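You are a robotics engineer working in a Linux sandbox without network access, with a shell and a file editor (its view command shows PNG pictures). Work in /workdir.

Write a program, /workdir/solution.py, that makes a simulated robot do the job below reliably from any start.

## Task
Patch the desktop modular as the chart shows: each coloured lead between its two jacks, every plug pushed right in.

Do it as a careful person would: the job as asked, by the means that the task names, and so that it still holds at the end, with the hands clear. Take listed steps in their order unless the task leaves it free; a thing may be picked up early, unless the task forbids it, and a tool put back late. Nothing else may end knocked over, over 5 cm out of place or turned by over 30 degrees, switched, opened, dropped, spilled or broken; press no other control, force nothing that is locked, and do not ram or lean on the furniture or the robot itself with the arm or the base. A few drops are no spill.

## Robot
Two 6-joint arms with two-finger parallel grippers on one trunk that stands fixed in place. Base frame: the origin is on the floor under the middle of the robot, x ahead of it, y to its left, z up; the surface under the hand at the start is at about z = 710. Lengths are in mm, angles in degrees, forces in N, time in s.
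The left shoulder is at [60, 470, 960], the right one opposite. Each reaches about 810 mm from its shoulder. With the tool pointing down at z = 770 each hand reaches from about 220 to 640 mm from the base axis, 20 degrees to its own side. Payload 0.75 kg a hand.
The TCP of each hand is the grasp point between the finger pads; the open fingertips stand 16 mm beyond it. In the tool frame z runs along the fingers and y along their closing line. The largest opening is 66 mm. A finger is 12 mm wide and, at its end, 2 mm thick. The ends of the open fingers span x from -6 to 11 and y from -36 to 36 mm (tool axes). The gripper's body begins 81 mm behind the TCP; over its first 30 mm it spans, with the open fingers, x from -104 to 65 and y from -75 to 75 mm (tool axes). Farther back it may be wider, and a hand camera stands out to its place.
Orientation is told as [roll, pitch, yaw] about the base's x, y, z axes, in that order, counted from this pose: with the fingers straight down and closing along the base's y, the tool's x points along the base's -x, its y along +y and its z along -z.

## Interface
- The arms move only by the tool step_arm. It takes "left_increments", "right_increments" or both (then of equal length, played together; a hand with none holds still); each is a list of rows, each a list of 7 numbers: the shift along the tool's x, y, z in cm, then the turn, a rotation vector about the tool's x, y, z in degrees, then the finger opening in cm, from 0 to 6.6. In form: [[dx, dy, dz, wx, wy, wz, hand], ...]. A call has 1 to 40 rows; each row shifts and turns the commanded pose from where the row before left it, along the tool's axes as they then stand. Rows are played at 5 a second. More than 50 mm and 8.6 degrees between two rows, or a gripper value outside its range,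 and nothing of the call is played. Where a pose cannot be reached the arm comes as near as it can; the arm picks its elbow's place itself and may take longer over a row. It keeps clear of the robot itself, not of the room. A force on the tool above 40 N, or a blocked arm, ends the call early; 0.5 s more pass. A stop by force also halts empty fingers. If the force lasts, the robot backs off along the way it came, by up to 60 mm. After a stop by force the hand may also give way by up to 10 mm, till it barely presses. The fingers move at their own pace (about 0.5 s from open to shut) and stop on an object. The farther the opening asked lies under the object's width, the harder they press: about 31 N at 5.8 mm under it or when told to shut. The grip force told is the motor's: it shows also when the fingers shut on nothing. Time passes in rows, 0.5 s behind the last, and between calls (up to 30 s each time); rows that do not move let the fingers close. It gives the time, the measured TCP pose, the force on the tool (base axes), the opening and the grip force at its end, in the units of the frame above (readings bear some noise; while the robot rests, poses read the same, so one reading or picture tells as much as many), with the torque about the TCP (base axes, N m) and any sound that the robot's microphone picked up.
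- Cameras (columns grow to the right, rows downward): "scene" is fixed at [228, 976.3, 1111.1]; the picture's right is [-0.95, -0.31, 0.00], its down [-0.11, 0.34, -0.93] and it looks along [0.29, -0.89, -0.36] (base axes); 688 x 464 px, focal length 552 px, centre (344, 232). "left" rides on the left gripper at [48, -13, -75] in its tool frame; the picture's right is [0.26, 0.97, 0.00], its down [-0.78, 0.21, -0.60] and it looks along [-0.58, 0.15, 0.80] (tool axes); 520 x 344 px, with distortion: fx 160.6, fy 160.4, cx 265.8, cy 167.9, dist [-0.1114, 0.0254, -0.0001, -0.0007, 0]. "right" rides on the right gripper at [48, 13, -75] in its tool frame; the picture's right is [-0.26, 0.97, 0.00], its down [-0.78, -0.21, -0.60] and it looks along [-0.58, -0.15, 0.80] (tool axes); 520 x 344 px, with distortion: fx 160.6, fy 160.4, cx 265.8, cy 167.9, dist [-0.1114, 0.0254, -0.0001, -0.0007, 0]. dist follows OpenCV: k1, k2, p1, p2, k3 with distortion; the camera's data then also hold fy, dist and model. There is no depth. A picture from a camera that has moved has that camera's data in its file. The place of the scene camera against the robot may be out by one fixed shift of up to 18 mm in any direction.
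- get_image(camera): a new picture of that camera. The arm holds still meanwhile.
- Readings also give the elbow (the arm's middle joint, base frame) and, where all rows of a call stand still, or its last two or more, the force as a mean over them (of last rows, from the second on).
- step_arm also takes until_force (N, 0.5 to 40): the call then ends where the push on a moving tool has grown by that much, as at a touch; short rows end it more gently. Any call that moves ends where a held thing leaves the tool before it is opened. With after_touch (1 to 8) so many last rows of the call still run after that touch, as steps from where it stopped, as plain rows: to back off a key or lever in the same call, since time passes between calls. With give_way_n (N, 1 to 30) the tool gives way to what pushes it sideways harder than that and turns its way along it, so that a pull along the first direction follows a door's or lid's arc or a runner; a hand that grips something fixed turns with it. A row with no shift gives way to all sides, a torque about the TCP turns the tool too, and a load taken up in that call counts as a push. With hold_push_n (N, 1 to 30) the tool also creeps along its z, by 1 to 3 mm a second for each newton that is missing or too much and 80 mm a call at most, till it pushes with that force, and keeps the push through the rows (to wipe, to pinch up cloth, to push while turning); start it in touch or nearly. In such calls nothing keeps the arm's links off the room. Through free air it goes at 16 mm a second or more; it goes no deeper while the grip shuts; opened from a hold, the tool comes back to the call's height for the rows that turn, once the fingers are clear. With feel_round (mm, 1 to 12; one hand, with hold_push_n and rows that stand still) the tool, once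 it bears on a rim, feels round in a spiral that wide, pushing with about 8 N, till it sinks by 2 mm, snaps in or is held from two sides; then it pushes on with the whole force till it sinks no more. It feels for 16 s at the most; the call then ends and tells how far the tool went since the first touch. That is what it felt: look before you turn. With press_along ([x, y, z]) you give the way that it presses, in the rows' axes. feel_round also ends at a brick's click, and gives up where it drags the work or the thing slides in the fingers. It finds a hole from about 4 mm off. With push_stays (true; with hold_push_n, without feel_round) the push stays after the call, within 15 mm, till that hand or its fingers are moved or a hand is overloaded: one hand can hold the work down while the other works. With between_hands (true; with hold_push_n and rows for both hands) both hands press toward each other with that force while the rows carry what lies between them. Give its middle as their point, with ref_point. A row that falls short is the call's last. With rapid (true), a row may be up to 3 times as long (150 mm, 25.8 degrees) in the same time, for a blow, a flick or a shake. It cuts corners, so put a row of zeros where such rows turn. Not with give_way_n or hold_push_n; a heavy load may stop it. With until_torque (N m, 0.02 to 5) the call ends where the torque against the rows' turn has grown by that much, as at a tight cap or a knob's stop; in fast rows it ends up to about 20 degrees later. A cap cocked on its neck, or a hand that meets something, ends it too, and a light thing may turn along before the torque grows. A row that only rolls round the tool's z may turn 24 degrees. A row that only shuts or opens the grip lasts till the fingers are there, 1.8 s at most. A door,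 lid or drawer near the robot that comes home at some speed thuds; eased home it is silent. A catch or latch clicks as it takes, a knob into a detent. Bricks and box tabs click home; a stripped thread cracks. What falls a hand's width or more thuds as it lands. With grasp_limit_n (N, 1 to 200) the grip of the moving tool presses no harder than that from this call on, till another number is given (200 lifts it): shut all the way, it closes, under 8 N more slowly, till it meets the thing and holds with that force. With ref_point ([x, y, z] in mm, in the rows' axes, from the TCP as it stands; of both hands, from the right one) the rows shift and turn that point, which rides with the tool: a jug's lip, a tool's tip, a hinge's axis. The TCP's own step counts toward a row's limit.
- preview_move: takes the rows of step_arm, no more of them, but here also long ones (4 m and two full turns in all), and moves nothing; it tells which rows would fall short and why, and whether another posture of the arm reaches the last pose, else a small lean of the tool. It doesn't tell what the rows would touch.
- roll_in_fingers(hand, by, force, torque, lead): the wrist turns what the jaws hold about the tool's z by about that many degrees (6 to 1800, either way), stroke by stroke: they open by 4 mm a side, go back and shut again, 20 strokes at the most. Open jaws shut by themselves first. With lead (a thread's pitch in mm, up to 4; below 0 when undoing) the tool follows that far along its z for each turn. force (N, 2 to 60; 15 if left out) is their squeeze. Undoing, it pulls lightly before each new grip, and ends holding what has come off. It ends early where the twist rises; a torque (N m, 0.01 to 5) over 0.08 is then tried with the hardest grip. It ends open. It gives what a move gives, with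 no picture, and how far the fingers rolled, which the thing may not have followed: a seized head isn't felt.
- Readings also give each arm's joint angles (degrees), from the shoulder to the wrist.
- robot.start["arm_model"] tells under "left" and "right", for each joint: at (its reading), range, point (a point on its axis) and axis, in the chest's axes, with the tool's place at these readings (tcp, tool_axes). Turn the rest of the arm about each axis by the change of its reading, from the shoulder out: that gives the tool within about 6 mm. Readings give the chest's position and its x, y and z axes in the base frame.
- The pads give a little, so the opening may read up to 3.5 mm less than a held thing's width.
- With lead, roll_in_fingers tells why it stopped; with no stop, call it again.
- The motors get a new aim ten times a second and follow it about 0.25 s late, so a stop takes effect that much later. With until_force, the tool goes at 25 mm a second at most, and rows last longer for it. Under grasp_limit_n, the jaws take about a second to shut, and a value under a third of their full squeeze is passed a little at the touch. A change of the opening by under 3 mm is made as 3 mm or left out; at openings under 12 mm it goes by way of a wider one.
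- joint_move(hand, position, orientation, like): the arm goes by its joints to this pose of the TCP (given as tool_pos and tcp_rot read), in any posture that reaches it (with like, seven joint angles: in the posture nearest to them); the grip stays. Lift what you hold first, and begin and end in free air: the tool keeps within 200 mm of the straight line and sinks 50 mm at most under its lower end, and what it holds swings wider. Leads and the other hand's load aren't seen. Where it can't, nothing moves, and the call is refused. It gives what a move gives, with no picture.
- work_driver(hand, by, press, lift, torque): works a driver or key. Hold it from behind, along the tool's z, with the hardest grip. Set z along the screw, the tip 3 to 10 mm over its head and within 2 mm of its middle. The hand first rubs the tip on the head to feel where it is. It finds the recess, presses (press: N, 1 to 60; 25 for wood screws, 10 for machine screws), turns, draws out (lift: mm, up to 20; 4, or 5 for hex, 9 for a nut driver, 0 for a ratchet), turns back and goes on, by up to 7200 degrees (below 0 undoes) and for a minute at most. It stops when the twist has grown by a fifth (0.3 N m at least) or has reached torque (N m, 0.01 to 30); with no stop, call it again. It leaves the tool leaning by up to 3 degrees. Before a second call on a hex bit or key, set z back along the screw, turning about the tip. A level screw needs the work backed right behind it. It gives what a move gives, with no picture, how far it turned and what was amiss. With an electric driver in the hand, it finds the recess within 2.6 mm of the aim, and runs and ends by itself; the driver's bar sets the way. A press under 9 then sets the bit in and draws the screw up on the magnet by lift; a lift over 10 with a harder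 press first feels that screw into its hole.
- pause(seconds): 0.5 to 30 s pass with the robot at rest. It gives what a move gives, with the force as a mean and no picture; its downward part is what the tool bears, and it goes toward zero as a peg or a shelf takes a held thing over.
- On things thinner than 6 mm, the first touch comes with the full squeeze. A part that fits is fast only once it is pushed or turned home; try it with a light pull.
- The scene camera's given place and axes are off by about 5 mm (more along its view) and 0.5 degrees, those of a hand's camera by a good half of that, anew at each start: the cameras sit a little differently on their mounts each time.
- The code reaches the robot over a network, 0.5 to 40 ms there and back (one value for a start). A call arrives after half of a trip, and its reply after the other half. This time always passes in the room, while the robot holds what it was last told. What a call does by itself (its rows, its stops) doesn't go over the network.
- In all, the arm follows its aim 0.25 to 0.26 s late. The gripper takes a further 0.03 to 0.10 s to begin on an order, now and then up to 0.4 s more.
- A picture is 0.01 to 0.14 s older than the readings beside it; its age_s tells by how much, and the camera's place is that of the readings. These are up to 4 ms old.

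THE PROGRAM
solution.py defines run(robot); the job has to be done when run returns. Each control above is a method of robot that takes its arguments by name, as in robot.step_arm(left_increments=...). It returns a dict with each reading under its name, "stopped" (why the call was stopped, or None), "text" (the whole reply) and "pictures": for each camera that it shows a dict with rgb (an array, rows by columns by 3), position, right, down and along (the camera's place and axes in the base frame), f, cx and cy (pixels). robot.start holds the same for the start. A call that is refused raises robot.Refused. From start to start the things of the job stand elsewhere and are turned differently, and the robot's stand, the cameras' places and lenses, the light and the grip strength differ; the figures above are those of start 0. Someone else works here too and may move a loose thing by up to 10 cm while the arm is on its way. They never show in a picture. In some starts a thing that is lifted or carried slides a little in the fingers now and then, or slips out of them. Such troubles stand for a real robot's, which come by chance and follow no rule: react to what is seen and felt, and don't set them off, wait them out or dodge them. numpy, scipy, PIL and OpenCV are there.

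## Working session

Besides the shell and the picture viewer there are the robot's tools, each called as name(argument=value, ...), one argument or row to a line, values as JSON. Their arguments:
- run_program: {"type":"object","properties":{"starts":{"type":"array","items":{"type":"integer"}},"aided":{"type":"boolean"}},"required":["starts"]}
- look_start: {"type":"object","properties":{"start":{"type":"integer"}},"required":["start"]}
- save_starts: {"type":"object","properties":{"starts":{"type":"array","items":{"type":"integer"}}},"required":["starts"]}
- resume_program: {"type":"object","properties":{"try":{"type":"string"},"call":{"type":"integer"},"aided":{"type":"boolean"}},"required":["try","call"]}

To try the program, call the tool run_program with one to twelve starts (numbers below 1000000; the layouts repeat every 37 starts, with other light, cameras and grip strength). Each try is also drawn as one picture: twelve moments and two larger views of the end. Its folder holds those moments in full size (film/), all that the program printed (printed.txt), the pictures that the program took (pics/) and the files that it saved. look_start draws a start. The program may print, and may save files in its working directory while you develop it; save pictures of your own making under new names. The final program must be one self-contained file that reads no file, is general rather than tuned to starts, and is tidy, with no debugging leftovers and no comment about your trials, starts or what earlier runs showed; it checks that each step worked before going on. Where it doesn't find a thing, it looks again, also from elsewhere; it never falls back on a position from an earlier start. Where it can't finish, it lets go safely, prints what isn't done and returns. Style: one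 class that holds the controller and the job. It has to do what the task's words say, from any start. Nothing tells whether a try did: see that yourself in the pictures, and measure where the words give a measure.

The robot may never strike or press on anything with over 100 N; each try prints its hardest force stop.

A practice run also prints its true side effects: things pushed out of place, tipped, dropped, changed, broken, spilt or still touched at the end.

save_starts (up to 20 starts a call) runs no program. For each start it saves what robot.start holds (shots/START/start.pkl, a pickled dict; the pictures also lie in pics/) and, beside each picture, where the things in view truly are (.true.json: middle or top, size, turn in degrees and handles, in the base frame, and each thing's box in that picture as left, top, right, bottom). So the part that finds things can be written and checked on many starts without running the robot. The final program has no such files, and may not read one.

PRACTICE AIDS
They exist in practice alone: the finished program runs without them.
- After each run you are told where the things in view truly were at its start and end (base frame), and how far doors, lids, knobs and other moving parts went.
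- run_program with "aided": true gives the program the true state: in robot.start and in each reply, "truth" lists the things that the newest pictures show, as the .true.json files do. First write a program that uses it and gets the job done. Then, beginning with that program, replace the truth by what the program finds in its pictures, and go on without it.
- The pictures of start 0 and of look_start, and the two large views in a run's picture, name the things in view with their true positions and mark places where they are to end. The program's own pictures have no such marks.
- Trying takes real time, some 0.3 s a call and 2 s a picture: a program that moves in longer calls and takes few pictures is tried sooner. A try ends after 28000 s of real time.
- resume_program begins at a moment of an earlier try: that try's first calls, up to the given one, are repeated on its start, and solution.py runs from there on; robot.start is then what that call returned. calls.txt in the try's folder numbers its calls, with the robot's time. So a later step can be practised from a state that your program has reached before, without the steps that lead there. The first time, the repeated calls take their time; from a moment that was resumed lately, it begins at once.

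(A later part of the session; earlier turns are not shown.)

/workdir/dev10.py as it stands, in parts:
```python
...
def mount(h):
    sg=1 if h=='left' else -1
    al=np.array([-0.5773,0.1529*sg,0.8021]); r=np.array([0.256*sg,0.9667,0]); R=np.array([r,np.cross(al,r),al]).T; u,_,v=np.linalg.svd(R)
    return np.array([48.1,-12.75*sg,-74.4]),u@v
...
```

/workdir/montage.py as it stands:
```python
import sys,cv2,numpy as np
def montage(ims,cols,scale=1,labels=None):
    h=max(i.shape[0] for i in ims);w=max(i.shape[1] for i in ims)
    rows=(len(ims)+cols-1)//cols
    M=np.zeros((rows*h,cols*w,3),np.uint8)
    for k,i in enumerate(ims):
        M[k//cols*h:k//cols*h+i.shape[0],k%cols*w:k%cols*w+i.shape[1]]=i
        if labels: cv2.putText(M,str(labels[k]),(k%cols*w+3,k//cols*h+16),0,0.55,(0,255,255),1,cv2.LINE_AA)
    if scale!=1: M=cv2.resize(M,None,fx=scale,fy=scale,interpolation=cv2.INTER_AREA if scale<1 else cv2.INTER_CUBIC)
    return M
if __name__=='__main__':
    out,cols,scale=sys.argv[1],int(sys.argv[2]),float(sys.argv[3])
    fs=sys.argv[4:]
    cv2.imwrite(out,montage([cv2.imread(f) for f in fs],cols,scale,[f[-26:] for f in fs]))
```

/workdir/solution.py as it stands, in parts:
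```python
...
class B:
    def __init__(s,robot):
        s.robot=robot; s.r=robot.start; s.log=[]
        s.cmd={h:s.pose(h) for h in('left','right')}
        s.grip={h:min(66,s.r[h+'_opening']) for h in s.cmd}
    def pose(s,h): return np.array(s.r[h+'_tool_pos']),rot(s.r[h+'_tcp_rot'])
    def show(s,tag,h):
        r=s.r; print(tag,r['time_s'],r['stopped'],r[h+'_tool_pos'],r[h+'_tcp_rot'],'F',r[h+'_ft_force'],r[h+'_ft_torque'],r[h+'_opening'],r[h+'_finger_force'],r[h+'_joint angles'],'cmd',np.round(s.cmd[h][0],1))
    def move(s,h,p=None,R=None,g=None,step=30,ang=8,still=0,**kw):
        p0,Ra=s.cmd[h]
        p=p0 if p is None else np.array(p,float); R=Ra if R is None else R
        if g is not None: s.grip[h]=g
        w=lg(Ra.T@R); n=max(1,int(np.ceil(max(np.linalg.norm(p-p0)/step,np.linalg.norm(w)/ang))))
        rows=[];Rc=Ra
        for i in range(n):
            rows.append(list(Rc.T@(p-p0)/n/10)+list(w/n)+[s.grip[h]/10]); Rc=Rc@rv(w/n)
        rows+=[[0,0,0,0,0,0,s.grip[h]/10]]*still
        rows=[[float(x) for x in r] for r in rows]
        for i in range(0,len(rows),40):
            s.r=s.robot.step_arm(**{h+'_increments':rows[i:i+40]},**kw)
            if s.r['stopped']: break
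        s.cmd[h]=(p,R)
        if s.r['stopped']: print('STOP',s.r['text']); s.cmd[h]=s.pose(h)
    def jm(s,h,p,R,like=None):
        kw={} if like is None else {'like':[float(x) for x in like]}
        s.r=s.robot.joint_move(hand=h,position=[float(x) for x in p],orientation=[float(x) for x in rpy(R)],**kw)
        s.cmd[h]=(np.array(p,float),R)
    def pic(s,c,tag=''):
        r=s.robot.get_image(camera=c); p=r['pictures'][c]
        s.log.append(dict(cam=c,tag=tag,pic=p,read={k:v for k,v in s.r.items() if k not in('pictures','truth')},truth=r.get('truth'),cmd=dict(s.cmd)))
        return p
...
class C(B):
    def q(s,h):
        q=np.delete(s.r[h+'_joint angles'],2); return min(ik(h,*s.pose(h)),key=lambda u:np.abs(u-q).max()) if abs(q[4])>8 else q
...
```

View /workdir/v/a.png

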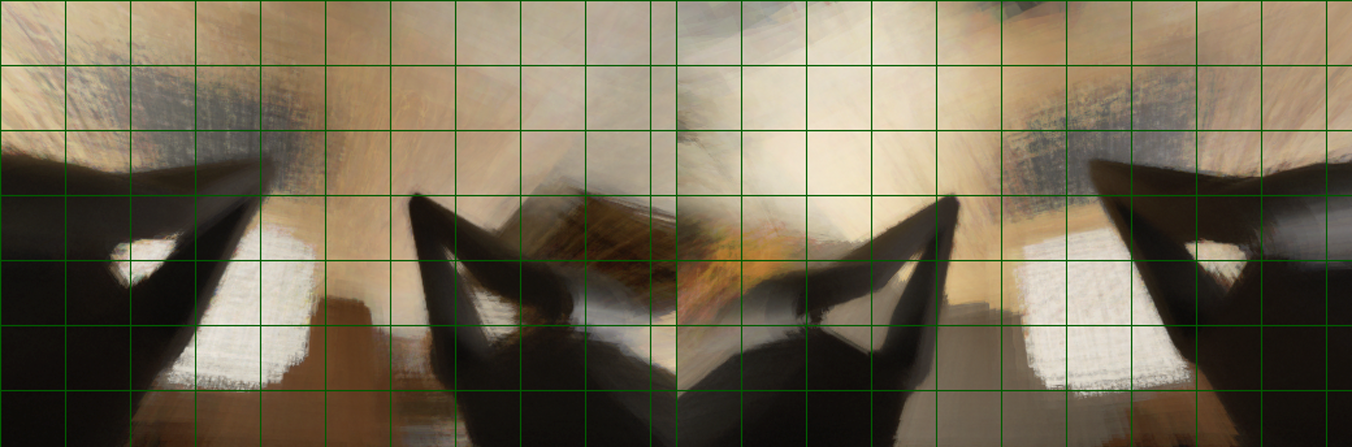

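```bash
mkdir -p /workdir/src && cd /workdir && df -h . | tail -1 && cat > src/10_head.py <<'E'
"""Patch a desktop modular as its chart shows, with two arms and their hand cameras.

Lengths are in mm, angles in degrees, forces in N, all in the robot's base frame.
A pose is a pair (position, matrix whose columns are the axes).
A jack is a pair (column from the left, row from the back).
"""
import itertools
import warnings
from types import SimpleNamespace

import cv2
import numpy as np
from scipy import ndimage
from scipy.optimize import least_squares
from scipy.spatial.transform import Rotation

HANDS = ("left", "right")
SIDE = {"left": 1, "right": -1}
OTHER = {"left": "right", "right": "left"}
UP = np.array([0.0, 0.0, 1.0])

# The arms. The left one is the mirror image of the right one.
SHOULDER = np.array([60.0, -470.0, 960.0])
UPPER_ARM = np.array([59.55, 0.0, 300.0])
FOREARM, HAND_LENGTH = 300.0, 199.7
JOINT_RANGE = np.array([[-175, 175], [-104, 70], [2, 178], [-175, 175], [-105, 126], [-175, 175]], float)
MIRROR = np.diag([1.0, -1.0, 1.0])
FLANGE = np.array([[0.0, 0.0, 1.0], [0.0, 1.0, 0.0], [-1.0, 0.0, 0.0]])
TOOL_DOWN = np.diag([-1.0, 1.0, -1.0])
WIDE_OPEN = 66.0
# Likely size of an arm's errors: six joint offsets, then the shift and the turn of its camera.
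ERROR_SIZE = np.array([0.7, 0.7, 0.7, 1.5, 1.5, 1.5, 3, 3, 5, 0.3, 0.3, 0.3])

# The modular, in its own frame: the origin lies on the panel amid the jacks.
JACKS = [(column, row) for column in range(6) for row in range(3)]
JACK_PLACES = np.array([[(1 - row) * 42.0, (2.5 - column) * 62.0, 0.0] for column, row in JACKS])
KNOB_PLACES = np.array([[90.0, (2.5 - column) * 62.0, 0.0] for column in range(6)])
CASE_LOW, CASE_HIGH = np.array([-72.0, -202.0, -60.0]), np.array([127.0, 202.0, 3.0])
CASE_HEIGHT = 34.0
DESK_Z = 710.0


def turn(vector):
    """Matrix of a rotation vector."""
    return cv2.Rodrigues(np.radians(np.asarray(vector, float)))[0]


def turn_vector(matrix):
    return Rotation.from_matrix(matrix).as_rotvec(degrees=True)


def about_x(angle):
    return turn([angle, 0, 0])


def about_y(angle):
    return turn([0, angle, 0])


def about_z(angle):
    return turn([0, 0, angle])


def unit(vector):
    vector = np.asarray(vector, float)
    return vector / np.maximum(np.linalg.norm(vector, axis=-1, keepdims=True), 1e-9)


def length(vector):
    return np.linalg.norm(vector, axis=-1)


def heading(vector):
    return np.degrees(np.arctan2(vector[1], vector[0]))


def wrap(angle):
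    return (angle + 180) % 360 - 180


def swing(start, end):
    """The smallest rotation that takes one direction to another."""
    axis = np.cross(unit(start), unit(end))
    return turn(unit(axis) * np.degrees(np.arctan2(length(axis), unit(start) @ unit(end))))


def arm_frames(hand, joints):
    """Elbow, wrist, TCP and tool axes at six joint angles."""
    axes = about_z(joints[0]) @ about_y(joints[1])
    elbow = SHOULDER + axes @ UPPER_ARM
    axes = axes @ about_y(joints[2] - 90)
    wrist = elbow + FOREARM * axes[:, 0]
    axes = axes @ about_x(joints[3]) @ about_y(joints[4]) @ about_x(joints[5]) @ FLANGE
    tcp = wrist + HAND_LENGTH * axes[:, 2]
    if hand == "left":
        return MIRROR @ elbow, MIRROR @ wrist, MIRROR @ tcp, MIRROR @ axes @ MIRROR
    return elbow, wrist, tcp, axes


def forward(hand, joints):
    return arm_frames(hand, joints)[2:]


def inverse(hand, position, axes, spare_reach=6.0, spare_angle=5.0):
    """The postures that reach a pose, with something to spare."""
    if hand == "left":
        position, axes = MIRROR @ position, MIRROR @ axes @ MIRROR
    wrist = position - HAND_LENGTH * axes[:, 2] - SHOULDER
    span, upper = length(wrist), length(UPPER_ARM)
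    if not 120 < span < upper + FOREARM - spare_reach:
        return []
    rise = np.degrees(np.arcsin(wrist[2] / span))
    at_shoulder = np.degrees(np.arccos((upper ** 2 + span ** 2 - FOREARM ** 2) / (2 * upper * span)))
    at_wrist = np.degrees(np.arccos((FOREARM ** 2 + span ** 2 - upper ** 2) / (2 * FOREARM * span)))
    waist = heading(wrist)
    shoulder = 90 - rise - at_shoulder - np.degrees(np.arctan2(UPPER_ARM[0], UPPER_ARM[2]))
    elbow = 90 - rise + at_wrist - shoulder
    rest = (about_z(waist) @ about_y(shoulder + elbow - 90)).T @ axes @ FLANGE.T
    bend = np.degrees(np.arccos(np.clip(rest[0, 0], -1, 1)))
    first = np.degrees(np.arctan2(rest[1, 0], -rest[2, 0]))
    last = np.degrees(np.arctan2(rest[0, 1], rest[0, 2]))
    postures = [np.array([waist, shoulder, elbow, first, bend, last]),
                np.array([waist, shoulder, elbow, wrap(first + 180), -bend, wrap(last + 180)])]
    return [q for q in postures
            if np.all(q > JOINT_RANGE[:, 0] + spare_angle) and np.all(q < JOINT_RANGE[:, 1] - spare_angle)]


def finger_section(opening, z):
    """Corners of the cut through one finger at a depth z along the tool."""
    back = np.clip((16 - z) / 64, 0, 1)
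    xs = (-6 - 16 * back, 7 + 21 * back)
    ys = (opening / 2, opening / 2 + 2.5 + 22 * back)
    return np.array([[x, y, z] for x in xs for y in ys])


def block(xs, ys, zs):
    return np.array(list(itertools.product(xs, ys, zs)), float)


def finger_points(opening):
    one = np.concatenate([finger_section(opening, z) for z in range(16, -70, -7)])
    return np.concatenate([one, one @ MIRROR])


BODY_POINTS = np.concatenate([
    block((-28, 0, 27), np.arange(-50, 51, 10), (-68, -79, -90)),
    block((-17, 0, 17), (-75, -63, 63, 75), (-68, -79, -90)),
    block((-100, -88, -74, -60), (-21, -7, 7, 21), (-96,)),
    block((-104, -82, -60), (-21, -7, 7, 21), (-108, -120, -132)),
    block((45, 55, 65), (-24, -12, 0, 12, 24), (-74, -85, -95)),
    block((-35, 0, 35), (-35, 0, 35), (-115, -140, -170, -200, -225))])


def box_distance(points, low, high):
    """Signed distance of points from a box."""
    out = np.maximum(low - points, points - high)
    return length(np.maximum(out, 0)) + np.minimum(out.max(-1), 0)


def post_distance(points, feet, radius, height):
    """Signed distance of points from the nearest of some upright posts."""
    offset = points[:, None] - feet
    out = np.stack([length(offset[..., :2]) - radius, offset[..., 2] - height], -1)
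    return (length(np.maximum(out, 0)) + np.minimum(out.max(-1), 0)).min(1)


def camera_place(hand):
    return np.array([48.0, -13.0 * SIDE[hand], -74.5])


def project(view, points):
    """Pixels of points; those outside the camera's field land far off the picture."""
    local = (np.asarray(points, float) - view.position) @ view.axes
    depth = np.maximum(local[..., 2], 1e-3)
    x, y = np.clip(local[..., 0] / depth, -4, 4), np.clip(local[..., 1] / depth, -4, 4)
    r2 = x * x + y * y
    k1, k2, p1, p2, k3 = view.distortion
    radial = 1 + r2 * (k1 + r2 * (k2 + r2 * k3))
    u = x * radial + 2 * p1 * x * y + p2 * (r2 + 2 * x * x)
    v = y * radial + 2 * p2 * x * y + p1 * (r2 + 2 * y * y)
    return np.stack([u, v], -1) * view.focal + view.centre


def rays(view, pixels):
    matrix = np.array([[view.focal[0], 0, view.centre[0]], [0, view.focal[1], view.centre[1]], [0, 0, 1]])
    flat = cv2.undistortPointsIter(np.asarray(pixels, float).reshape(-1, 1, 2), matrix, view.distortion,
                                   None, None, (3, 40, 1e-6)).reshape(-1, 2)
    return unit(np.column_stack([flat, np.ones(len(flat))]) @ view.axes.T)


def pick_up(image, pixels):
    """Values of an image at a list or table of pixels; zero off the picture."""
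    table = pixels.astype(np.float32).reshape(-1, pixels.shape[-2], 2)
    values = cv2.remap(image, table, None, cv2.INTER_LINEAR)
    return values.reshape(pixels.shape[:-1] + image.shape[2:])


def level_grid(low, high, z, pitch=1.0):
    x, y = np.meshgrid(np.arange(low[0], high[0], pitch), np.arange(low[1], high[1], pitch), indexing="ij")
    return np.stack([x, y, np.full_like(x, z)], -1)


def shifted(image, down, right):
    return cv2.warpAffine(image, np.float32([[1, 0, -right], [0, 1, -down]]), image.shape[1::-1],
                          borderMode=cv2.BORDER_REPLICATE)


def find_rings(view, low, high, z):
    """Places of the bright jack rings that a picture shows in a level rectangle."""
    grid = level_grid(low, high, z)
    pixels = project(view, grid)
    bright = cv2.GaussianBlur(np.log(pick_up(view.rgb, pixels).mean(-1) + 25), (0, 0), 0.8)
    contrast = np.sort([shifted(bright, 5.5 * c, 5.5 * s) - shifted(bright, 10.5 * c, 10.5 * s)
                        for c, s in ((np.cos(a), np.sin(a)) for a in np.arange(12) * np.pi / 6)], axis=0)
    mean = contrast.mean(0)
    free = ndimage.minimum_filter(pick_up(view.free, pixels), 21, mode="constant") > 0.99
    peaks = free & (mean == ndimage.maximum_filter(mean, 9)) & (contrast[:4].mean(0) > 0.22)
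    places = []
    for i, j in zip(*np.nonzero(peaks)):
        offset = [0.5 * (a - c) / min(a - 2 * b + c, -1e-6) for a, b, c in (mean[i - 1:i + 2, j], mean[i, j - 1:j + 2])]
        places.append(grid[i, j] + [*offset, 0])
    return np.array(places).reshape(-1, 3)

E
cat > src/30_class.py <<'E'

class GiveUp(Exception):
    """A step could not be done."""


class Patcher:
    """Controller of both arms, and the job."""

    def __init__(self, robot):
        self.robot = robot
        self.reading = robot.start
        self.command = {hand: self.read_pose(hand) for hand in HANDS}
        self.grip = {hand: WIDE_OPEN for hand in HANDS}
        self.errors = {hand: np.zeros(12) for hand in HANDS}
        self.panel = np.array([410.0, 0.0, DESK_Z + CASE_HEIGHT, 0.0])
        self.ring_views = []
        self.chart = None
        self.plugged = {}
        self.sounds = []

    # ---- Where the arms are

    def read_pose(self, hand):
        axes = Rotation.from_euler("xyz", self.reading[hand + "_tcp_rot"], degrees=True).as_matrix() @ TOOL_DOWN
        return np.array(self.reading[hand + "_tool_pos"], float), axes

    def read_joints(self, hand):
        return np.delete(self.reading[hand + "_joint angles"], 2)

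    def joints(self, hand):
        return self.read_joints(hand) + self.errors[hand][:6]

    @staticmethod
    def corrected(hand, joints, offsets, position, axes):
        """A pose on the hand as read, moved to where the joint offsets put it."""
        read_tcp, read_axes = forward(hand, joints)
        true_tcp, true_axes = forward(hand, joints + offsets)
        change = true_axes @ read_axes.T
        return true_tcp + change @ (position - read_tcp), change @ axes

    def pose(self, hand):
        return self.corrected(hand, self.read_joints(hand), self.errors[hand][:6], *self.read_pose(hand))

    def force(self, hand):
        return np.array(self.reading[hand + "_ft_force"], float)

    def opening(self, hand):
        return self.reading[hand + "_opening"]

    # ---- What stands in their way

    def to_panel(self, points):
        return (points - self.panel[:3]) @ about_z(self.panel[3])

    def from_panel(self, points):
        return points @ about_z(self.panel[3]).T + self.panel[:3]

    def jack_place(self, jack):
        return self.from_panel(JACK_PLACES[JACKS.index(jack)])

    def desk_z(self):
        return self.panel[2] - CASE_HEIGHT

    def room_distance(self, points):
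        """Distance of each point from the desk, the modular and the chart."""
        local = self.to_panel(points)
        distances = [points[:, 2] - self.desk_z(), box_distance(local, CASE_LOW, CASE_HIGH),
                     post_distance(local, KNOB_PLACES, 13, 20)]
        distances.append(box_distance(points, np.array([620.0, -330, 0]), np.array([900.0, 330, 960])))
        return np.min(distances, axis=0)

    @staticmethod
    def arm_points(hand, joints, opening):
        elbow, wrist, tcp, axes = arm_frames(hand, joints)
        return np.concatenate([finger_points(opening), BODY_POINTS]) @ axes.T + tcp

    def clearance(self, hand, joints):
        return self.room_distance(self.arm_points(hand, joints, self.grip[hand])).min()

    # ---- Moving

    def take(self, reply):
        self.reading = reply
        if reply.get("heard"):
            self.sounds.append(str(reply["heard"]))

    def step(self, hand, position=None, axes=None, grip=None, stride=25.0, rest=0, **options):
        """Move the commanded pose along a straight line; tell whether it went all the way."""
        start, now = self.command[hand]
        position = start if position is None else position
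        axes = now if axes is None else axes
        if grip is not None:
            self.grip[hand] = grip
        twist = turn_vector(now.T @ axes)
        count = int(max(1, np.ceil(length(position - start) / stride), np.ceil(length(twist) / 6)))
        rows = []
        for _ in range(count):
            rows.append([*(now.T @ (position - start) / count / 10), *(twist / count), self.grip[hand] / 10])
            now = now @ turn(twist / count)
        rows = np.array(rows + [[0] * 6 + [self.grip[hand] / 10]] * rest).tolist()
        for first in range(0, len(rows), 40):
            self.take(self.robot.step_arm(**{hand + "_increments": rows[first:first + 40]}, **options))
            if self.reading["stopped"] or "out of reach" in self.reading["text"]:
                self.command[hand] = self.read_pose(hand)
                return False
        self.command[hand] = position, axes
        return True

    def swing_joints(self, hand, goal):
        """Turn the joints evenly to a posture, in pieces so short that the arm stays on that way."""
        start = self.joints(hand)
        count = int(max(1, np.ceil(np.abs((goal - start) / [30, 30, 30, 70, 45, 90]).max())))
        for part in range(1, count + 1):
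            joints = start + (goal - start) * part / count - self.errors[hand][:6]
            position, axes = forward(hand, joints)
            with warnings.catch_warnings():
                warnings.simplefilter("ignore")
                angles = Rotation.from_matrix(axes @ TOOL_DOWN).as_euler("xyz", degrees=True)
            try:
                self.take(self.robot.joint_move(hand=hand, position=position.tolist(), orientation=angles.tolist(),
                                                like=np.insert(joints, 2, 0).tolist()))
            except self.robot.Refused as refusal:
                print("refused", refusal)
                if part == count:
                    return False
                continue
            self.command[hand] = position, axes
            if self.reading["stopped"]:
                self.command[hand] = self.read_pose(hand)
                return False
        return True

    @staticmethod
    def raised(hand, joints, rise):
        """The same wrist posture with the wrist higher and a little nearer to the shoulder."""
        _, wrist, tcp, axes = arm_frames(hand, joints)
        inward = unit((SHOULDER * [1, -SIDE[hand], 1] - wrist) * [1, 1, 0])
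        found = inverse(hand, tcp + rise * (UP + 0.3 * inward), axes, 0, -200)
        return np.concatenate([found[0][:3], joints[3:]]) if found and rise else joints

    def travel(self, hand, goal, margin=35.0):
        """Go to a posture through free air, by the lowest way that keeps a margin."""
        start = self.joints(hand)
        needed = min(margin, self.clearance(hand, start) - 2, self.clearance(hand, goal) - 2)
        for rise in (0, 40, 80, 130, 190):
            way = [start, self.raised(hand, start, rise), self.raised(hand, goal, rise), goal]
            if all(self.clearance(hand, a + (b - a) * share) >= needed
                   for a, b in zip(way, way[1:]) if np.any(a != b) for share in np.linspace(0, 1, 13)):
                return all(self.swing_joints(hand, joints) for joints in (way[1:] if rise else way[3:]))
        return False

    # ---- Looking

    def place_camera(self, view, errors):
        position, axes = self.corrected(view.hand, view.joints, errors[:6], *view.told)
        view.position, view.axes = position + axes @ view.mount.T @ errors[6:9], axes @ turn(errors[9:])

    def picture(self, hand):
        """A picture from a hand's camera, with its true place and the part that the fingers leave free."""
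        shot = self.robot.get_image(camera=hand)["pictures"][hand]
        u, _, v = np.linalg.svd(np.array([shot["right"], shot["down"], shot["along"]], float).T)
        view = SimpleNamespace(hand=hand, rgb=np.asarray(shot["rgb"], np.float32), joints=self.read_joints(hand),
                               told=(np.array(shot["position"], float), u @ v),
                               focal=np.array([shot["f"], shot.get("fy", shot["f"])]),
                               centre=np.array([shot["cx"], shot["cy"]]),
                               distortion=np.array(shot.get("dist", np.zeros(5)), float))
        view.mount = self.read_pose(hand)[1].T @ view.told[1]
        self.place_camera(view, self.errors[hand])
        view.tool = self.pose(hand)
        view.free = self.free_of_fingers(view, self.opening(hand))
        return view

    @staticmethod
    def free_of_fingers(view, opening):
        hidden = np.zeros(view.rgb.shape[:2], np.uint8)
        tcp, axes = view.tool
        for flip in (np.eye(3), MIRROR):
            for z in range(16, -70, -4):
                corners = np.concatenate([finger_section(opening, z), finger_section(opening, z - 4)])
                if z < -42:
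                    corners = np.concatenate([corners, corners + [2, 22, 0], corners + [2, 45, 0]])
                pixels = np.clip(project(view, corners @ flip @ axes.T + tcp), -2000, 2000)
                cv2.fillConvexPoly(hidden, cv2.convexHull(pixels.astype(np.int32)), 1)
        return 1 - cv2.dilate(hidden, np.ones((9, 9))).astype(np.float32)

    def look_posture(self, hand, eye, target, spins, margin=45.0):
        """A posture with the camera at the eye and the target in the free part of its picture."""
        sight = np.array([-0.19, 0.08 * SIDE[hand], 1.0])
        now = self.joints(hand)
        for spin in spins:
            axes = about_z(spin) @ TOOL_DOWN
            axes = swing(axes @ sight, target - eye) @ axes
            found = [q for q in inverse(hand, eye - axes @ camera_place(hand), axes)
                     if self.clearance(hand, q) > margin]
            if found:
                return min(found, key=lambda q: np.abs(q - now).sum())
        return None

    def look(self, hand, eye, target, spin=0.0, margin=45.0):
        """Take a picture of a target from about that eye; None if the hand can't get there."""
        eye, target = np.array(eye, float), np.array(target, float)
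        inward = unit((SHOULDER * [1, -SIDE[hand], 1] - eye) * [1, 1, 0])
        for back in (0, 30, 60, 100, 150):
            posture = self.look_posture(hand, eye + back * (inward + 0.3 * UP), target,
                                        [spin + more for more in (0, 20, -20, 45, -45)], margin)
            if posture is not None and self.travel(hand, posture):
                return self.picture(hand)
        return None

    def park(self, hand):
        home = np.array([330.0, 400.0 * SIDE[hand], 990.0])
        self.travel(hand, min(inverse(hand, home, TOOL_DOWN), key=lambda q: abs(q[3])))

    # ---- The panel, and the arms' errors

    def match_rings(self, view, reach, turns=(0,)):
        """Match the jacks to the rings of a picture, within a reach of where they are expected."""
        expected = self.from_panel(JACK_PLACES)
        rings = find_rings(view, expected.min(0) - reach - 30, expected.max(0) + reach + 30, self.panel[2])
        view.jacks, view.pixels, best = [], np.zeros((0, 2)), 0
        for angle in turns if len(rings) else ():
            places = JACK_PLACES @ about_z(self.panel[3] + angle).T + self.panel[:3]
            offsets = rings[None, :, :2] - places[:, None, :2]
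            shifts = offsets.reshape(-1, 2)
            for shift in shifts[length(shifts) <= reach]:
                misses = length(offsets - shift)
                score = np.exp(-misses.min(1) ** 2 / 72).sum()
                if score > best:
                    best, hit = score, misses.min(1) < min(reach, 10)
                    view.jacks, view.pixels = np.nonzero(hit)[0], project(view, rings[misses.argmin(1)[hit]])
                    view.fit = np.array([*shift, 0, angle])
        return len(view.jacks)

    def adjust(self):
        """Fit the panel's place and both arms' errors to all rings seen so far."""
        def misses(values):
            self.panel, self.errors = values[:4], {"left": values[4:16], "right": values[16:]}
            out = [self.errors[hand] / ERROR_SIZE for hand in HANDS]
            out.append([(self.panel[2] - DESK_Z - CASE_HEIGHT) / 4])
            for view in self.ring_views:
                self.place_camera(view, self.errors[view.hand])
                out.append((project(view, self.from_panel(JACK_PLACES[view.jacks])) - view.pixels).ravel() / 0.5)
            return np.concatenate(out)

        start = np.concatenate([self.panel, self.errors["left"], self.errors["right"]])
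        fit = least_squares(misses, start, loss="soft_l1", max_nfev=12)
        return np.std(misses(fit.x)[25:]) * 0.5

    def find_panel(self):
        for hand, x, y in [(hand, x, y) for y in (0, 80) for hand in HANDS for x in (410, 470, 350)]:
            self.park(OTHER[hand])
            view = self.look(hand, [x - 70, (y + 60) * SIDE[hand], 1040], [x, y * SIDE[hand], self.panel[2]])
            if view and self.match_rings(view, 230, range(-15, 16, 3)) >= 16:
                self.panel = self.panel + view.fit
                self.ring_views = [view]
                self.adjust()
                return
        raise GiveUp("the modular's jacks were not found")

    def calibrate(self, hand):
        """Look at the jacks from all sorts of postures to learn the errors of an arm."""
        side = np.array([1, SIDE[hand], 1])
        for eye, y, spin in [((-60, 90, 250), 30, -20), ((-20, 60, 190), 40, 45), ((-150, 110, 170), 60, 0),
                             ((-110, 230, 170), 70, -60), ((20, 200, 190), 80, -110), ((-50, 110, 180), 90, -170),
                             ((-130, 20, 190), 20, 170), ((-70, 170, 170), 90, 100)]:
            view = self.look(hand, self.from_panel(side * eye), self.from_panel(side * [0, y, 0]), spin * SIDE[hand])
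            if view and self.match_rings(view, 26) >= 6:
                self.ring_views.append(view)
                self.adjust()
        for view in self.ring_views:
            self.match_rings(view, 4)
        self.ring_views = [view for view in self.ring_views if len(view.jacks) >= 5]
        print("calibrated", hand, [len(v.jacks) for v in self.ring_views], self.adjust(), self.panel, self.errors[hand])
E
cat > dev_wrap.py <<'E'


# ---------------- dev wrapper
import pickle, time, traceback
np.set_printoptions(suppress=True, linewidth=200, precision=1)
class Spy:
    def __init__(s, robot): s.r = robot; s.n = 0; s.start = robot.start; s.Refused = robot.Refused; s.truth = None; s.calls = []
    def __getattr__(s, name):
        def f(**kw):
            s.n += 1
            out = getattr(s.r, name)(**kw)
            if name == 'get_image': s.truth = out.get('truth')
            else: s.calls.append((s.n, name, {k: v for k, v in out.items() if k not in ('pictures', 'truth', 'text')}))
            return out
        return f
class Dev(Patcher):
    def __init__(s, robot):
        s.views = []; s.tag = ''
        super().__init__(Spy(robot))
    def picture(s, hand):
        v = super().picture(hand); v.n = s.robot.n; v.truth = s.robot.truth; v.tag = s.tag; v.open = s.opening(hand); s.views.append(v); return v
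    def dump(s):
        V = [{k: x for k, x in vars(v).items() if k in ('hand','joints','told','focal','centre','distortion','mount','position','axes','tool','n','truth','tag','open','jacks','pixels')} for v in s.views]
        pickle.dump(dict(views=V, panel=s.panel, errors=s.errors, chart=s.chart, calls=s.robot.calls), open('log.pkl', 'wb'))
E
cat > dev_survey.py <<'E'
def run(robot):
    b = Dev(robot)
    try:
        b.tag = 'find'; b.find_panel(); print('panel', b.panel)
        for h in HANDS:
            sg = SIDE[h]
            b.park(OTHER[h]); b.tag = 'cal'; b.calibrate(h)
            b.tag = 'chart'; b.look(h, [430, 60*sg, 1000], [720, 0, 830], 0); b.look(h, [400, 120*sg, 960], [720, 0, 830], 170*sg)
            b.tag = 'survey'
            for eye, at in (((560, 250, 1030), (640, 260, 717)), ((590, 450, 1000), (640, 460, 717)), ((470, 450, 990), (490, 450, 717)), ((470, 260, 990), (490, 260, 717))):
                b.look(h, np.array(eye)*[1, sg, 1], np.array(at)*[1, sg, 1], 0)
    except Exception: traceback.print_exc(); print(traceback.format_exc())
    print('time', b.reading['time_s'], b.robot.n, time.process_time())
    b.dump()
E
cat > mk.sh <<'E'
#!/bin/bash
cd /workdir; cat src/*.py > job.py
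if [ -n "$1" ]; then cat job.py dev_wrap.py "$1" > solution.py; else cp job.py solution.py; fi
python3 -c "import solution"
E
chmod +x mk.sh; ./mk.sh dev_survey.py
```

```text
/dev/vda        252G  1.8G   80G   3% /
```

run_program(
  starts=[0,10],
  aided=true,
)

```text
start 0: the program ran to its end; ended at 98 s after 97 calls; force stops 0; side effects: none; picture: runs/010_start0/film.png
truly, at the start (base frame, mm): blue patch lead middle [465.0, 554.0, 713.0]; blue patch plug middle [608.0, 513.0, 717.0], turned -114.0 degrees; blue patch plug middle [591.0, 476.0, 717.0], turned -114.0 degrees; orange patch lead middle [545.0, 336.0, 713.0]; orange patch plug middle [674.0, 366.0, 717.0], turned -63.0 degrees; orange patch plug middle [692.0, 330.0, 717.0], turned -63.0 degrees; yellow patch lead middle [448.0, 278.0, 713.0]; yellow patch plug middle [580.0, 308.0, 717.0], turned -66.0 degrees; yellow patch plug middle [597.0, 272.0, 717.0], turned -65.0 degrees; purple patch lead middle [427.0, -234.0, 713.0]; purple patch plug middle [567.0, -187.0, 717.0], turned -79.0 degrees; purple patch plug middle [575.0, -226.0, 717.0], turned -79.0 degrees; green patch lead middle [550.0, -201.0, 715.0]; green patch plug middle [690.0, -226.0, 717.0], turned -101.0 degrees; red patch lead middle [461.0, -348.0, 713.0]; red patch plug middle [604.0, -385.0, 717.0], turned -112.0 degrees
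truly, at the end (base frame, mm): blue patch lead middle [465.0, 554.0, 713.0]; blue patch plug middle [608.0, 513.0, 717.0], turned -114.0 degrees; blue patch plug middle [591.0, 476.0, 717.0], turned -114.0 degrees; orange patch lead middle [545.0, 336.0, 713.0]; orange patch plug middle [674.0, 366.0, 717.0], turned -63.0 degrees; orange patch plug middle [692.0, 330.0, 717.0], turned -63.0 degrees; yellow patch lead middle [448.0, 278.0, 713.0]; yellow patch plug middle [580.0, 308.0, 717.0], turned -66.0 degrees; yellow patch plug middle [597.0, 272.0, 717.0], turned -65.0 degrees; purple patch lead middle [427.0, -234.0, 713.0]; purple patch plug middle [567.0, -187.0, 717.0], turned -79.0 degrees; purple patch plug middle [575.0, -226.0, 717.0], turned -79.0 degrees; green patch lead middle [550.0, -201.0, 715.0]; green patch plug middle [697.0, -187.0, 717.0], turned -101.0 degrees; green patch plug middle [690.0, -226.0, 717.0], turned -101.0 degrees; red patch lead middle [461.0, -348.0, 713.0]
panel [395.   61.8 744.5  -3.8]
calibrated left [18, 16, 9, 17, 13, 17, 12, 17, 10] 0.1556060019144147 [399.6  64.1 743.6  -1.9] [-0.   0.2 -0.  -1.8 -0.5  1.9 -0.8 -0.2  1.  -0.2 -0.1 -0.1]
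calibrated right [18, 16, 9, 17, 13, 17, 12, 17, 10, 14, 9, 16, 11, 12, 14, 16, 8] 0.16260946012274788 [392.3  57.9 743.7  -2.8] [ 1.2  0.6 -0.4 -3.2  0.6  1.2  3.8  2.2 -5.1 -0.2 -0.  -0. ]
time 97.7 97 8.105130621

start 10: the program ran to its end; ended at 99 s after 97 calls; force stops 0; side effects: none; picture: runs/010_start10/film.png
truly, at the start (base frame, mm): blue patch lead middle [569.0, 433.0, 716.0]; blue patch plug middle [705.0, 404.0, 717.0], turned -95.0 degrees; blue patch plug middle [701.0, 364.0, 717.0], turned -95.0 degrees; orange patch lead middle [418.0, 360.0, 714.0]; orange patch plug middle [559.0, 409.0, 717.0], turned -77.0 degrees; orange patch plug middle [564.0, 375.0, 717.0], turned -77.0 degrees; yellow patch lead middle [421.0, 311.0, 714.0]; yellow patch plug middle [569.0, 324.0, 717.0], turned -90.0 degrees; yellow patch plug middle [568.0, 289.0, 717.0], turned -90.0 degrees; purple patch lead middle [416.0, -212.0, 713.0]; purple patch plug middle [563.0, -193.0, 717.0], turned -90.0 degrees; purple patch plug middle [563.0, -233.0, 717.0], turned -90.0 degrees; green patch lead middle [429.0, -291.0, 713.0]; green patch plug middle [576.0, -271.0, 717.0], turned -90.0 degrees; green patch plug middle [575.0, -311.0, 717.0], turned -90.0 degrees; red patch lead middle [320.0, -460.0, 713.0]
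truly, at the end (base frame, mm): blue patch lead middle [569.0, 433.0, 716.0]; blue patch plug middle [705.0, 404.0, 717.0], turned -95.0 degrees; blue patch plug middle [701.0, 364.0, 717.0], turned -95.0 degrees; orange patch lead middle [418.0, 360.0, 714.0]; orange patch plug middle [559.0, 409.0, 717.0], turned -77.0 degrees; orange patch plug middle [564.0, 375.0, 717.0], turned -77.0 degrees; yellow patch lead middle [421.0, 311.0, 714.0]; yellow patch plug middle [569.0, 324.0, 717.0], turned -90.0 degrees; yellow patch plug middle [568.0, 289.0, 717.0], turned -90.0 degrees; purple patch lead middle [416.0, -212.0, 713.0]; purple patch plug middle [563.0, -193.0, 717.0], turned -90.0 degrees; purple patch plug middle [563.0, -233.0, 717.0], turned -90.0 degrees; green patch lead middle [429.0, -291.0, 713.0]; green patch plug middle [576.0, -271.0, 717.0], turned -90.0 degrees; green patch plug middle [575.0, -311.0, 717.0], turned -90.0 degrees; red patch lead middle [320.0, -460.0, 713.0]
panel [404.9  42.4 743.9  -5.4]
calibrated left [16, 16, 9, 16, 12, 17, 10, 18, 10] 0.20982518883664192 [404.4  57.5 741.6  -5.3] [-0.   0.2  0.4 -1.6  1.1 -0.2  0.5  0.9  5.   0.1  0.   0. ]
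calibrated right [16, 16, 9, 16, 12, 17, 10, 18, 10, 14, 9, 16, 11, 13, 13, 16, 8] 0.1947827370950174 [402.6  55.9 742.7  -5.7] [ 1.2  0.1  0.2 -1.6 -0.9 -1.3 -2.7 -0.4 -2.4 -0.3  0.  -0. ]
time 98.5 97 8.127647363
```

```bash
cd /workdir && cat > dl.py <<'E'
import pickle,cv2,numpy as np,glob,sys
from job import *
from montage import montage
np.set_printoptions(suppress=True,linewidth=200,precision=2)
def load(run,final=True):
    run=glob.glob(f'runs/{run}*')[0] if not run.startswith('runs') else run
    L=pickle.load(open(run+'/log.pkl','rb')); b=Patcher.__new__(Patcher); b.panel=L['panel']; b.errors=L['errors']; b.chart=L['chart']; b.plugged={}; b.calls=L['calls']; b.log=L
    V=[]
    for d in L['views']:
        v=SimpleNamespace(**d); v.file=f"{run}/pics/{v.n+1:03d}_{v.hand}.png"; V.append(v)
        if final: b.place_camera(v,b.errors[v.hand])
    return b,V
def px(v):
    im=cv2.imread(v.file); v.rgb=im[...,::-1].astype(np.float32); v.free=Patcher.free_of_fingers(v,v.open); return v
def show(v,gamma=0.8):
    im=(255*(px(v).rgb[...,::-1]/255)**gamma).astype(np.uint8).copy()
    cs,_=cv2.findContours((v.free<0.5).astype(np.uint8),cv2.RETR_LIST,cv2.CHAIN_APPROX_NONE); cv2.drawContours(im,cs,-1,(255,0,255),1); return im
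def tplugs(v): return [t for t in (v.truth or []) if t['name'].endswith('plug')]
E
ls runs/010_start0/pics | grep png | tr '\n' ' '; python3 - <<'E'
from dl import *
b,V=load('010_start0'); print([v.n for v in V])
W=[v for v in V if v.tag in('chart','survey')]
cv2.imwrite('v/a.png',montage([show(v) for v in W[:6]+W[7:10]],3,1))
E
```

```text
000_left.png 000_right.png 000_scene.png 004_left.png 008_left.png 010_left.png 013_left.png 017_left.png 020_left.png 028_left.png 030_left.png 036_left.png 041_left.png 047_left.png 052_left.png 057_left.png 061_left.png 063_left.png 070_right.png 072_right.png 076_right.png 079_right.png 083_right.png 085_right.png 087_right.png 091_right.png 095_right.png 098_right.png 102_right.png 107_right.png 111_right.png 113_right.png [4, 7, 9, 12, 15, 18, 24, 26, 31, 35, 40, 44, 49, 52, 54, 60, 62, 65, 68, 71, 73, 75, 78, 81, 84, 87, 92, 95, 97][ WARN:0@0.357] global loadsave.cpp:275 findDecoder imread_('runs/010_start0/pics/045_left.png'): can't open/read file: check file path/integrity
Traceback (most recent call last):
  File "<stdin>", line 4, in <module>
  File "/workdir/dl.py", line 16, in show
    im=(255*(px(v).rgb[...,::-1]/255)**gamma).astype(np.uint8).copy()
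             ~~^^^
  File "/workdir/dl.py", line 14, in px
    im=cv2.imread(v.file); v.rgb=im[...,::-1].astype(np.float32); v.free=Patcher.free_of_fingers(v,v.open); return v
                                 ~~^^^^^^^^^^
TypeError: 'NoneType' object is not subscriptable
```

```bash
cd /workdir && sed -n 1,14p runs/010_start0/calls.txt | tr '\n' ';'; wc -l runs/010_start0/calls.txt; python3 - <<'E'
import re
s=open('dl.py').read()
s=s.replace("""    for d in L['views']:
        v=SimpleNamespace(**d); v.file=f"{run}/pics/{v.n+1:03d}_{v.hand}.png"; V.append(v)""","""    F=sorted([f for f in glob.glob(run+'/pics/*.png') if 'scene' not in f and not f.split('/')[-1].startswith('000')],key=lambda f:int(f.split('/')[-1].split('_')[0])); F=F[len(F)-len(L['views']):]
    for d,f in zip(L['views'],F):
        v=SimpleNamespace(**d); v.file=f; V.append(v); assert v.hand in f""")
open('dl.py','w').write(s)
E
python3 - <<'E'
from dl import *
b,V=load('010_start0')
W=[v for v in V if v.tag in('chart','survey')]
cv2.imwrite('v/a.png',montage([show(v) for v in W[:6]+W[7:10]],3,1))
E
```

```text
1 1.2 s joint_move;2 2.4 s joint_move;3 3.5 s joint_move;4 3.5 s get_image;5 4.5 s joint_move;6 5.7 s joint_move;7 5.7 s get_image;8 7.2 s joint_move;9 7.2 s get_image;10 8.7 s joint_move;11 10.0 s joint_move;12 10.0 s get_image;13 11.6 s joint_move;14 13.0 s joint_move;97 runs/010_start0/calls.txt
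```

View /workdir/v/a.png

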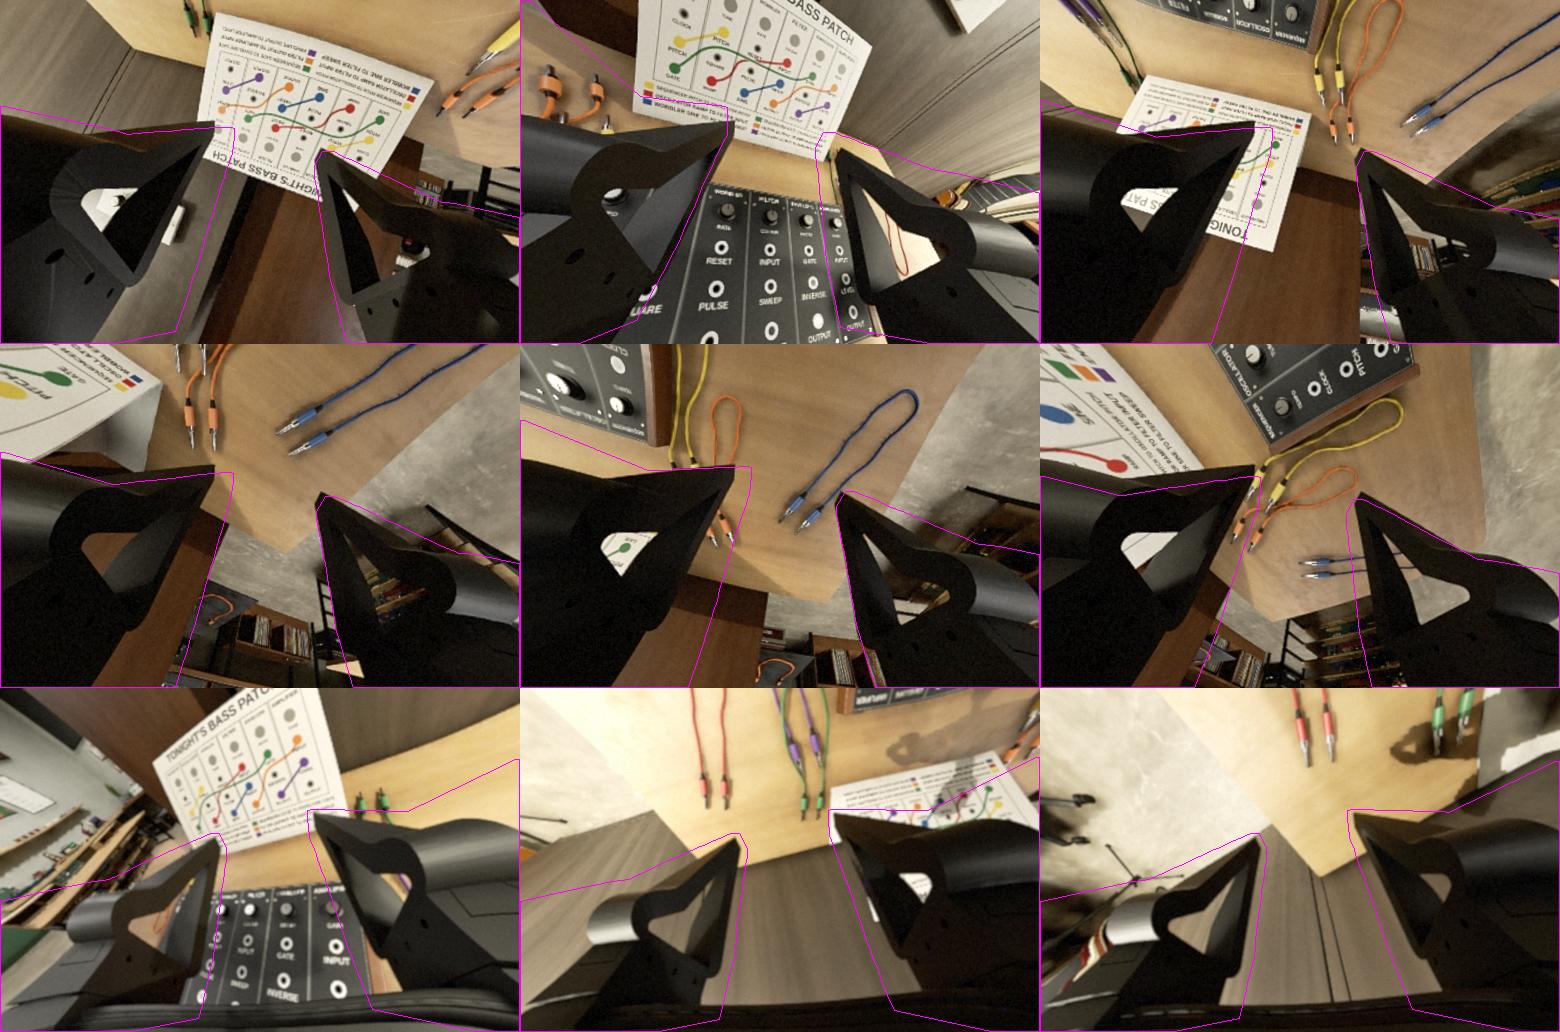

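```bash
cd /workdir && python3 - <<'E'
s=open('src/30_class.py').read()
s=s.replace("""        position, axes = self.corrected(view.hand, view.joints, errors[:6], *view.told)
        view.position, view.axes = position + axes @ view.mount.T @ errors[6:9], axes @ turn(errors[9:])
""","""        tcp, axes = view.tool = self.corrected(view.hand, view.joints, errors[:6], *view.read_tool)
        view.position, view.axes = tcp + axes @ (view.mount[0] + errors[6:9]), axes @ view.mount[1] @ turn(errors[9:])
""")
s=s.replace("""        view = SimpleNamespace(hand=hand, rgb=np.asarray(shot["rgb"], np.float32), joints=self.read_joints(hand),
                               told=(np.array(shot["position"], float), u @ v),
""","""        tcp, axes = self.read_pose(hand)
        view = SimpleNamespace(hand=hand, rgb=np.asarray(shot["rgb"], np.float32), joints=self.read_joints(hand),
                               read_tool=(tcp, axes), mount=((shot["position"] - tcp) @ axes, axes.T @ u @ v),
""")
s=s.replace("""        view.mount = self.read_pose(hand)[1].T @ view.told[1]
""","").replace("""        view.tool = self.pose(hand)
""","")
s=s.replace("sight = np.array([-0.19, 0.08 * SIDE[hand], 1.0])","sight = np.array([-0.12, 0.1 * SIDE[hand], 1.0])")
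open('src/30_class.py','w').write(s)
s=open('dev_wrap.py').read().replace("'told'","'read_tool'"); open('dev_wrap.py','w').write(s)
E
cat > dev_survey.py <<'E'
def run(robot):
    b = Dev(robot)
    try:
        b.tag = 'find'; b.find_panel()
        for h in HANDS:
            sg = SIDE[h]
            b.park(OTHER[h]); b.tag = 'cal'; b.calibrate(h)
            b.tag = 'chart'; b.look(h, [450, 40*sg, 1020], [740, 0, 860], 0); b.look(h, [400, 120*sg, 960], [720, 0, 810], 170*sg)
            b.tag = 'survey'; T = {}
            for eye, at in (((590, 230, 1030), (660, 250, 717)), ((600, 450, 1000), (660, 460, 717)), ((470, 440, 1000), (520, 440, 717)), ((470, 230, 1000), (520, 240, 717))):
                v = b.look(h, np.array(eye)*[1, sg, 1], np.array(at)*[1, sg, 1], 0)
                for t in (v.truth if v else []):
                    if t['name'].endswith('plug') and t['centre'][1]*sg > 0: T[t['name']] = t
            for t in T.values():
                P = np.array(t['centre'], float); yaw = (t['yaw']+180) % 180 - 90; d = about_z(yaw) @ [1, 0, 0]; n = np.cross(UP, d)
                b.tag = 'A'; b.look(h, P - 20*d + 50*sg*n + 180*UP, P, yaw, margin=25)
                R = about_z(yaw) @ about_y(-50) @ TOOL_DOWN
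                Q = [q for q in inverse(h, P - 52*d + 85*UP, R) if b.clearance(h, q) > 15]
                if Q and b.travel(h, min(Q, key=lambda q: np.abs(q-b.joints(h)).sum())): b.tag = 'B'; b.picture(h)
    except Exception: print(traceback.format_exc())
    b.dump()
E
sed -i 's/^        print("calibrated".*/        self.adjust()/' src/30_class.py; ./mk.sh dev_survey.py
```

```text
(no output)
```

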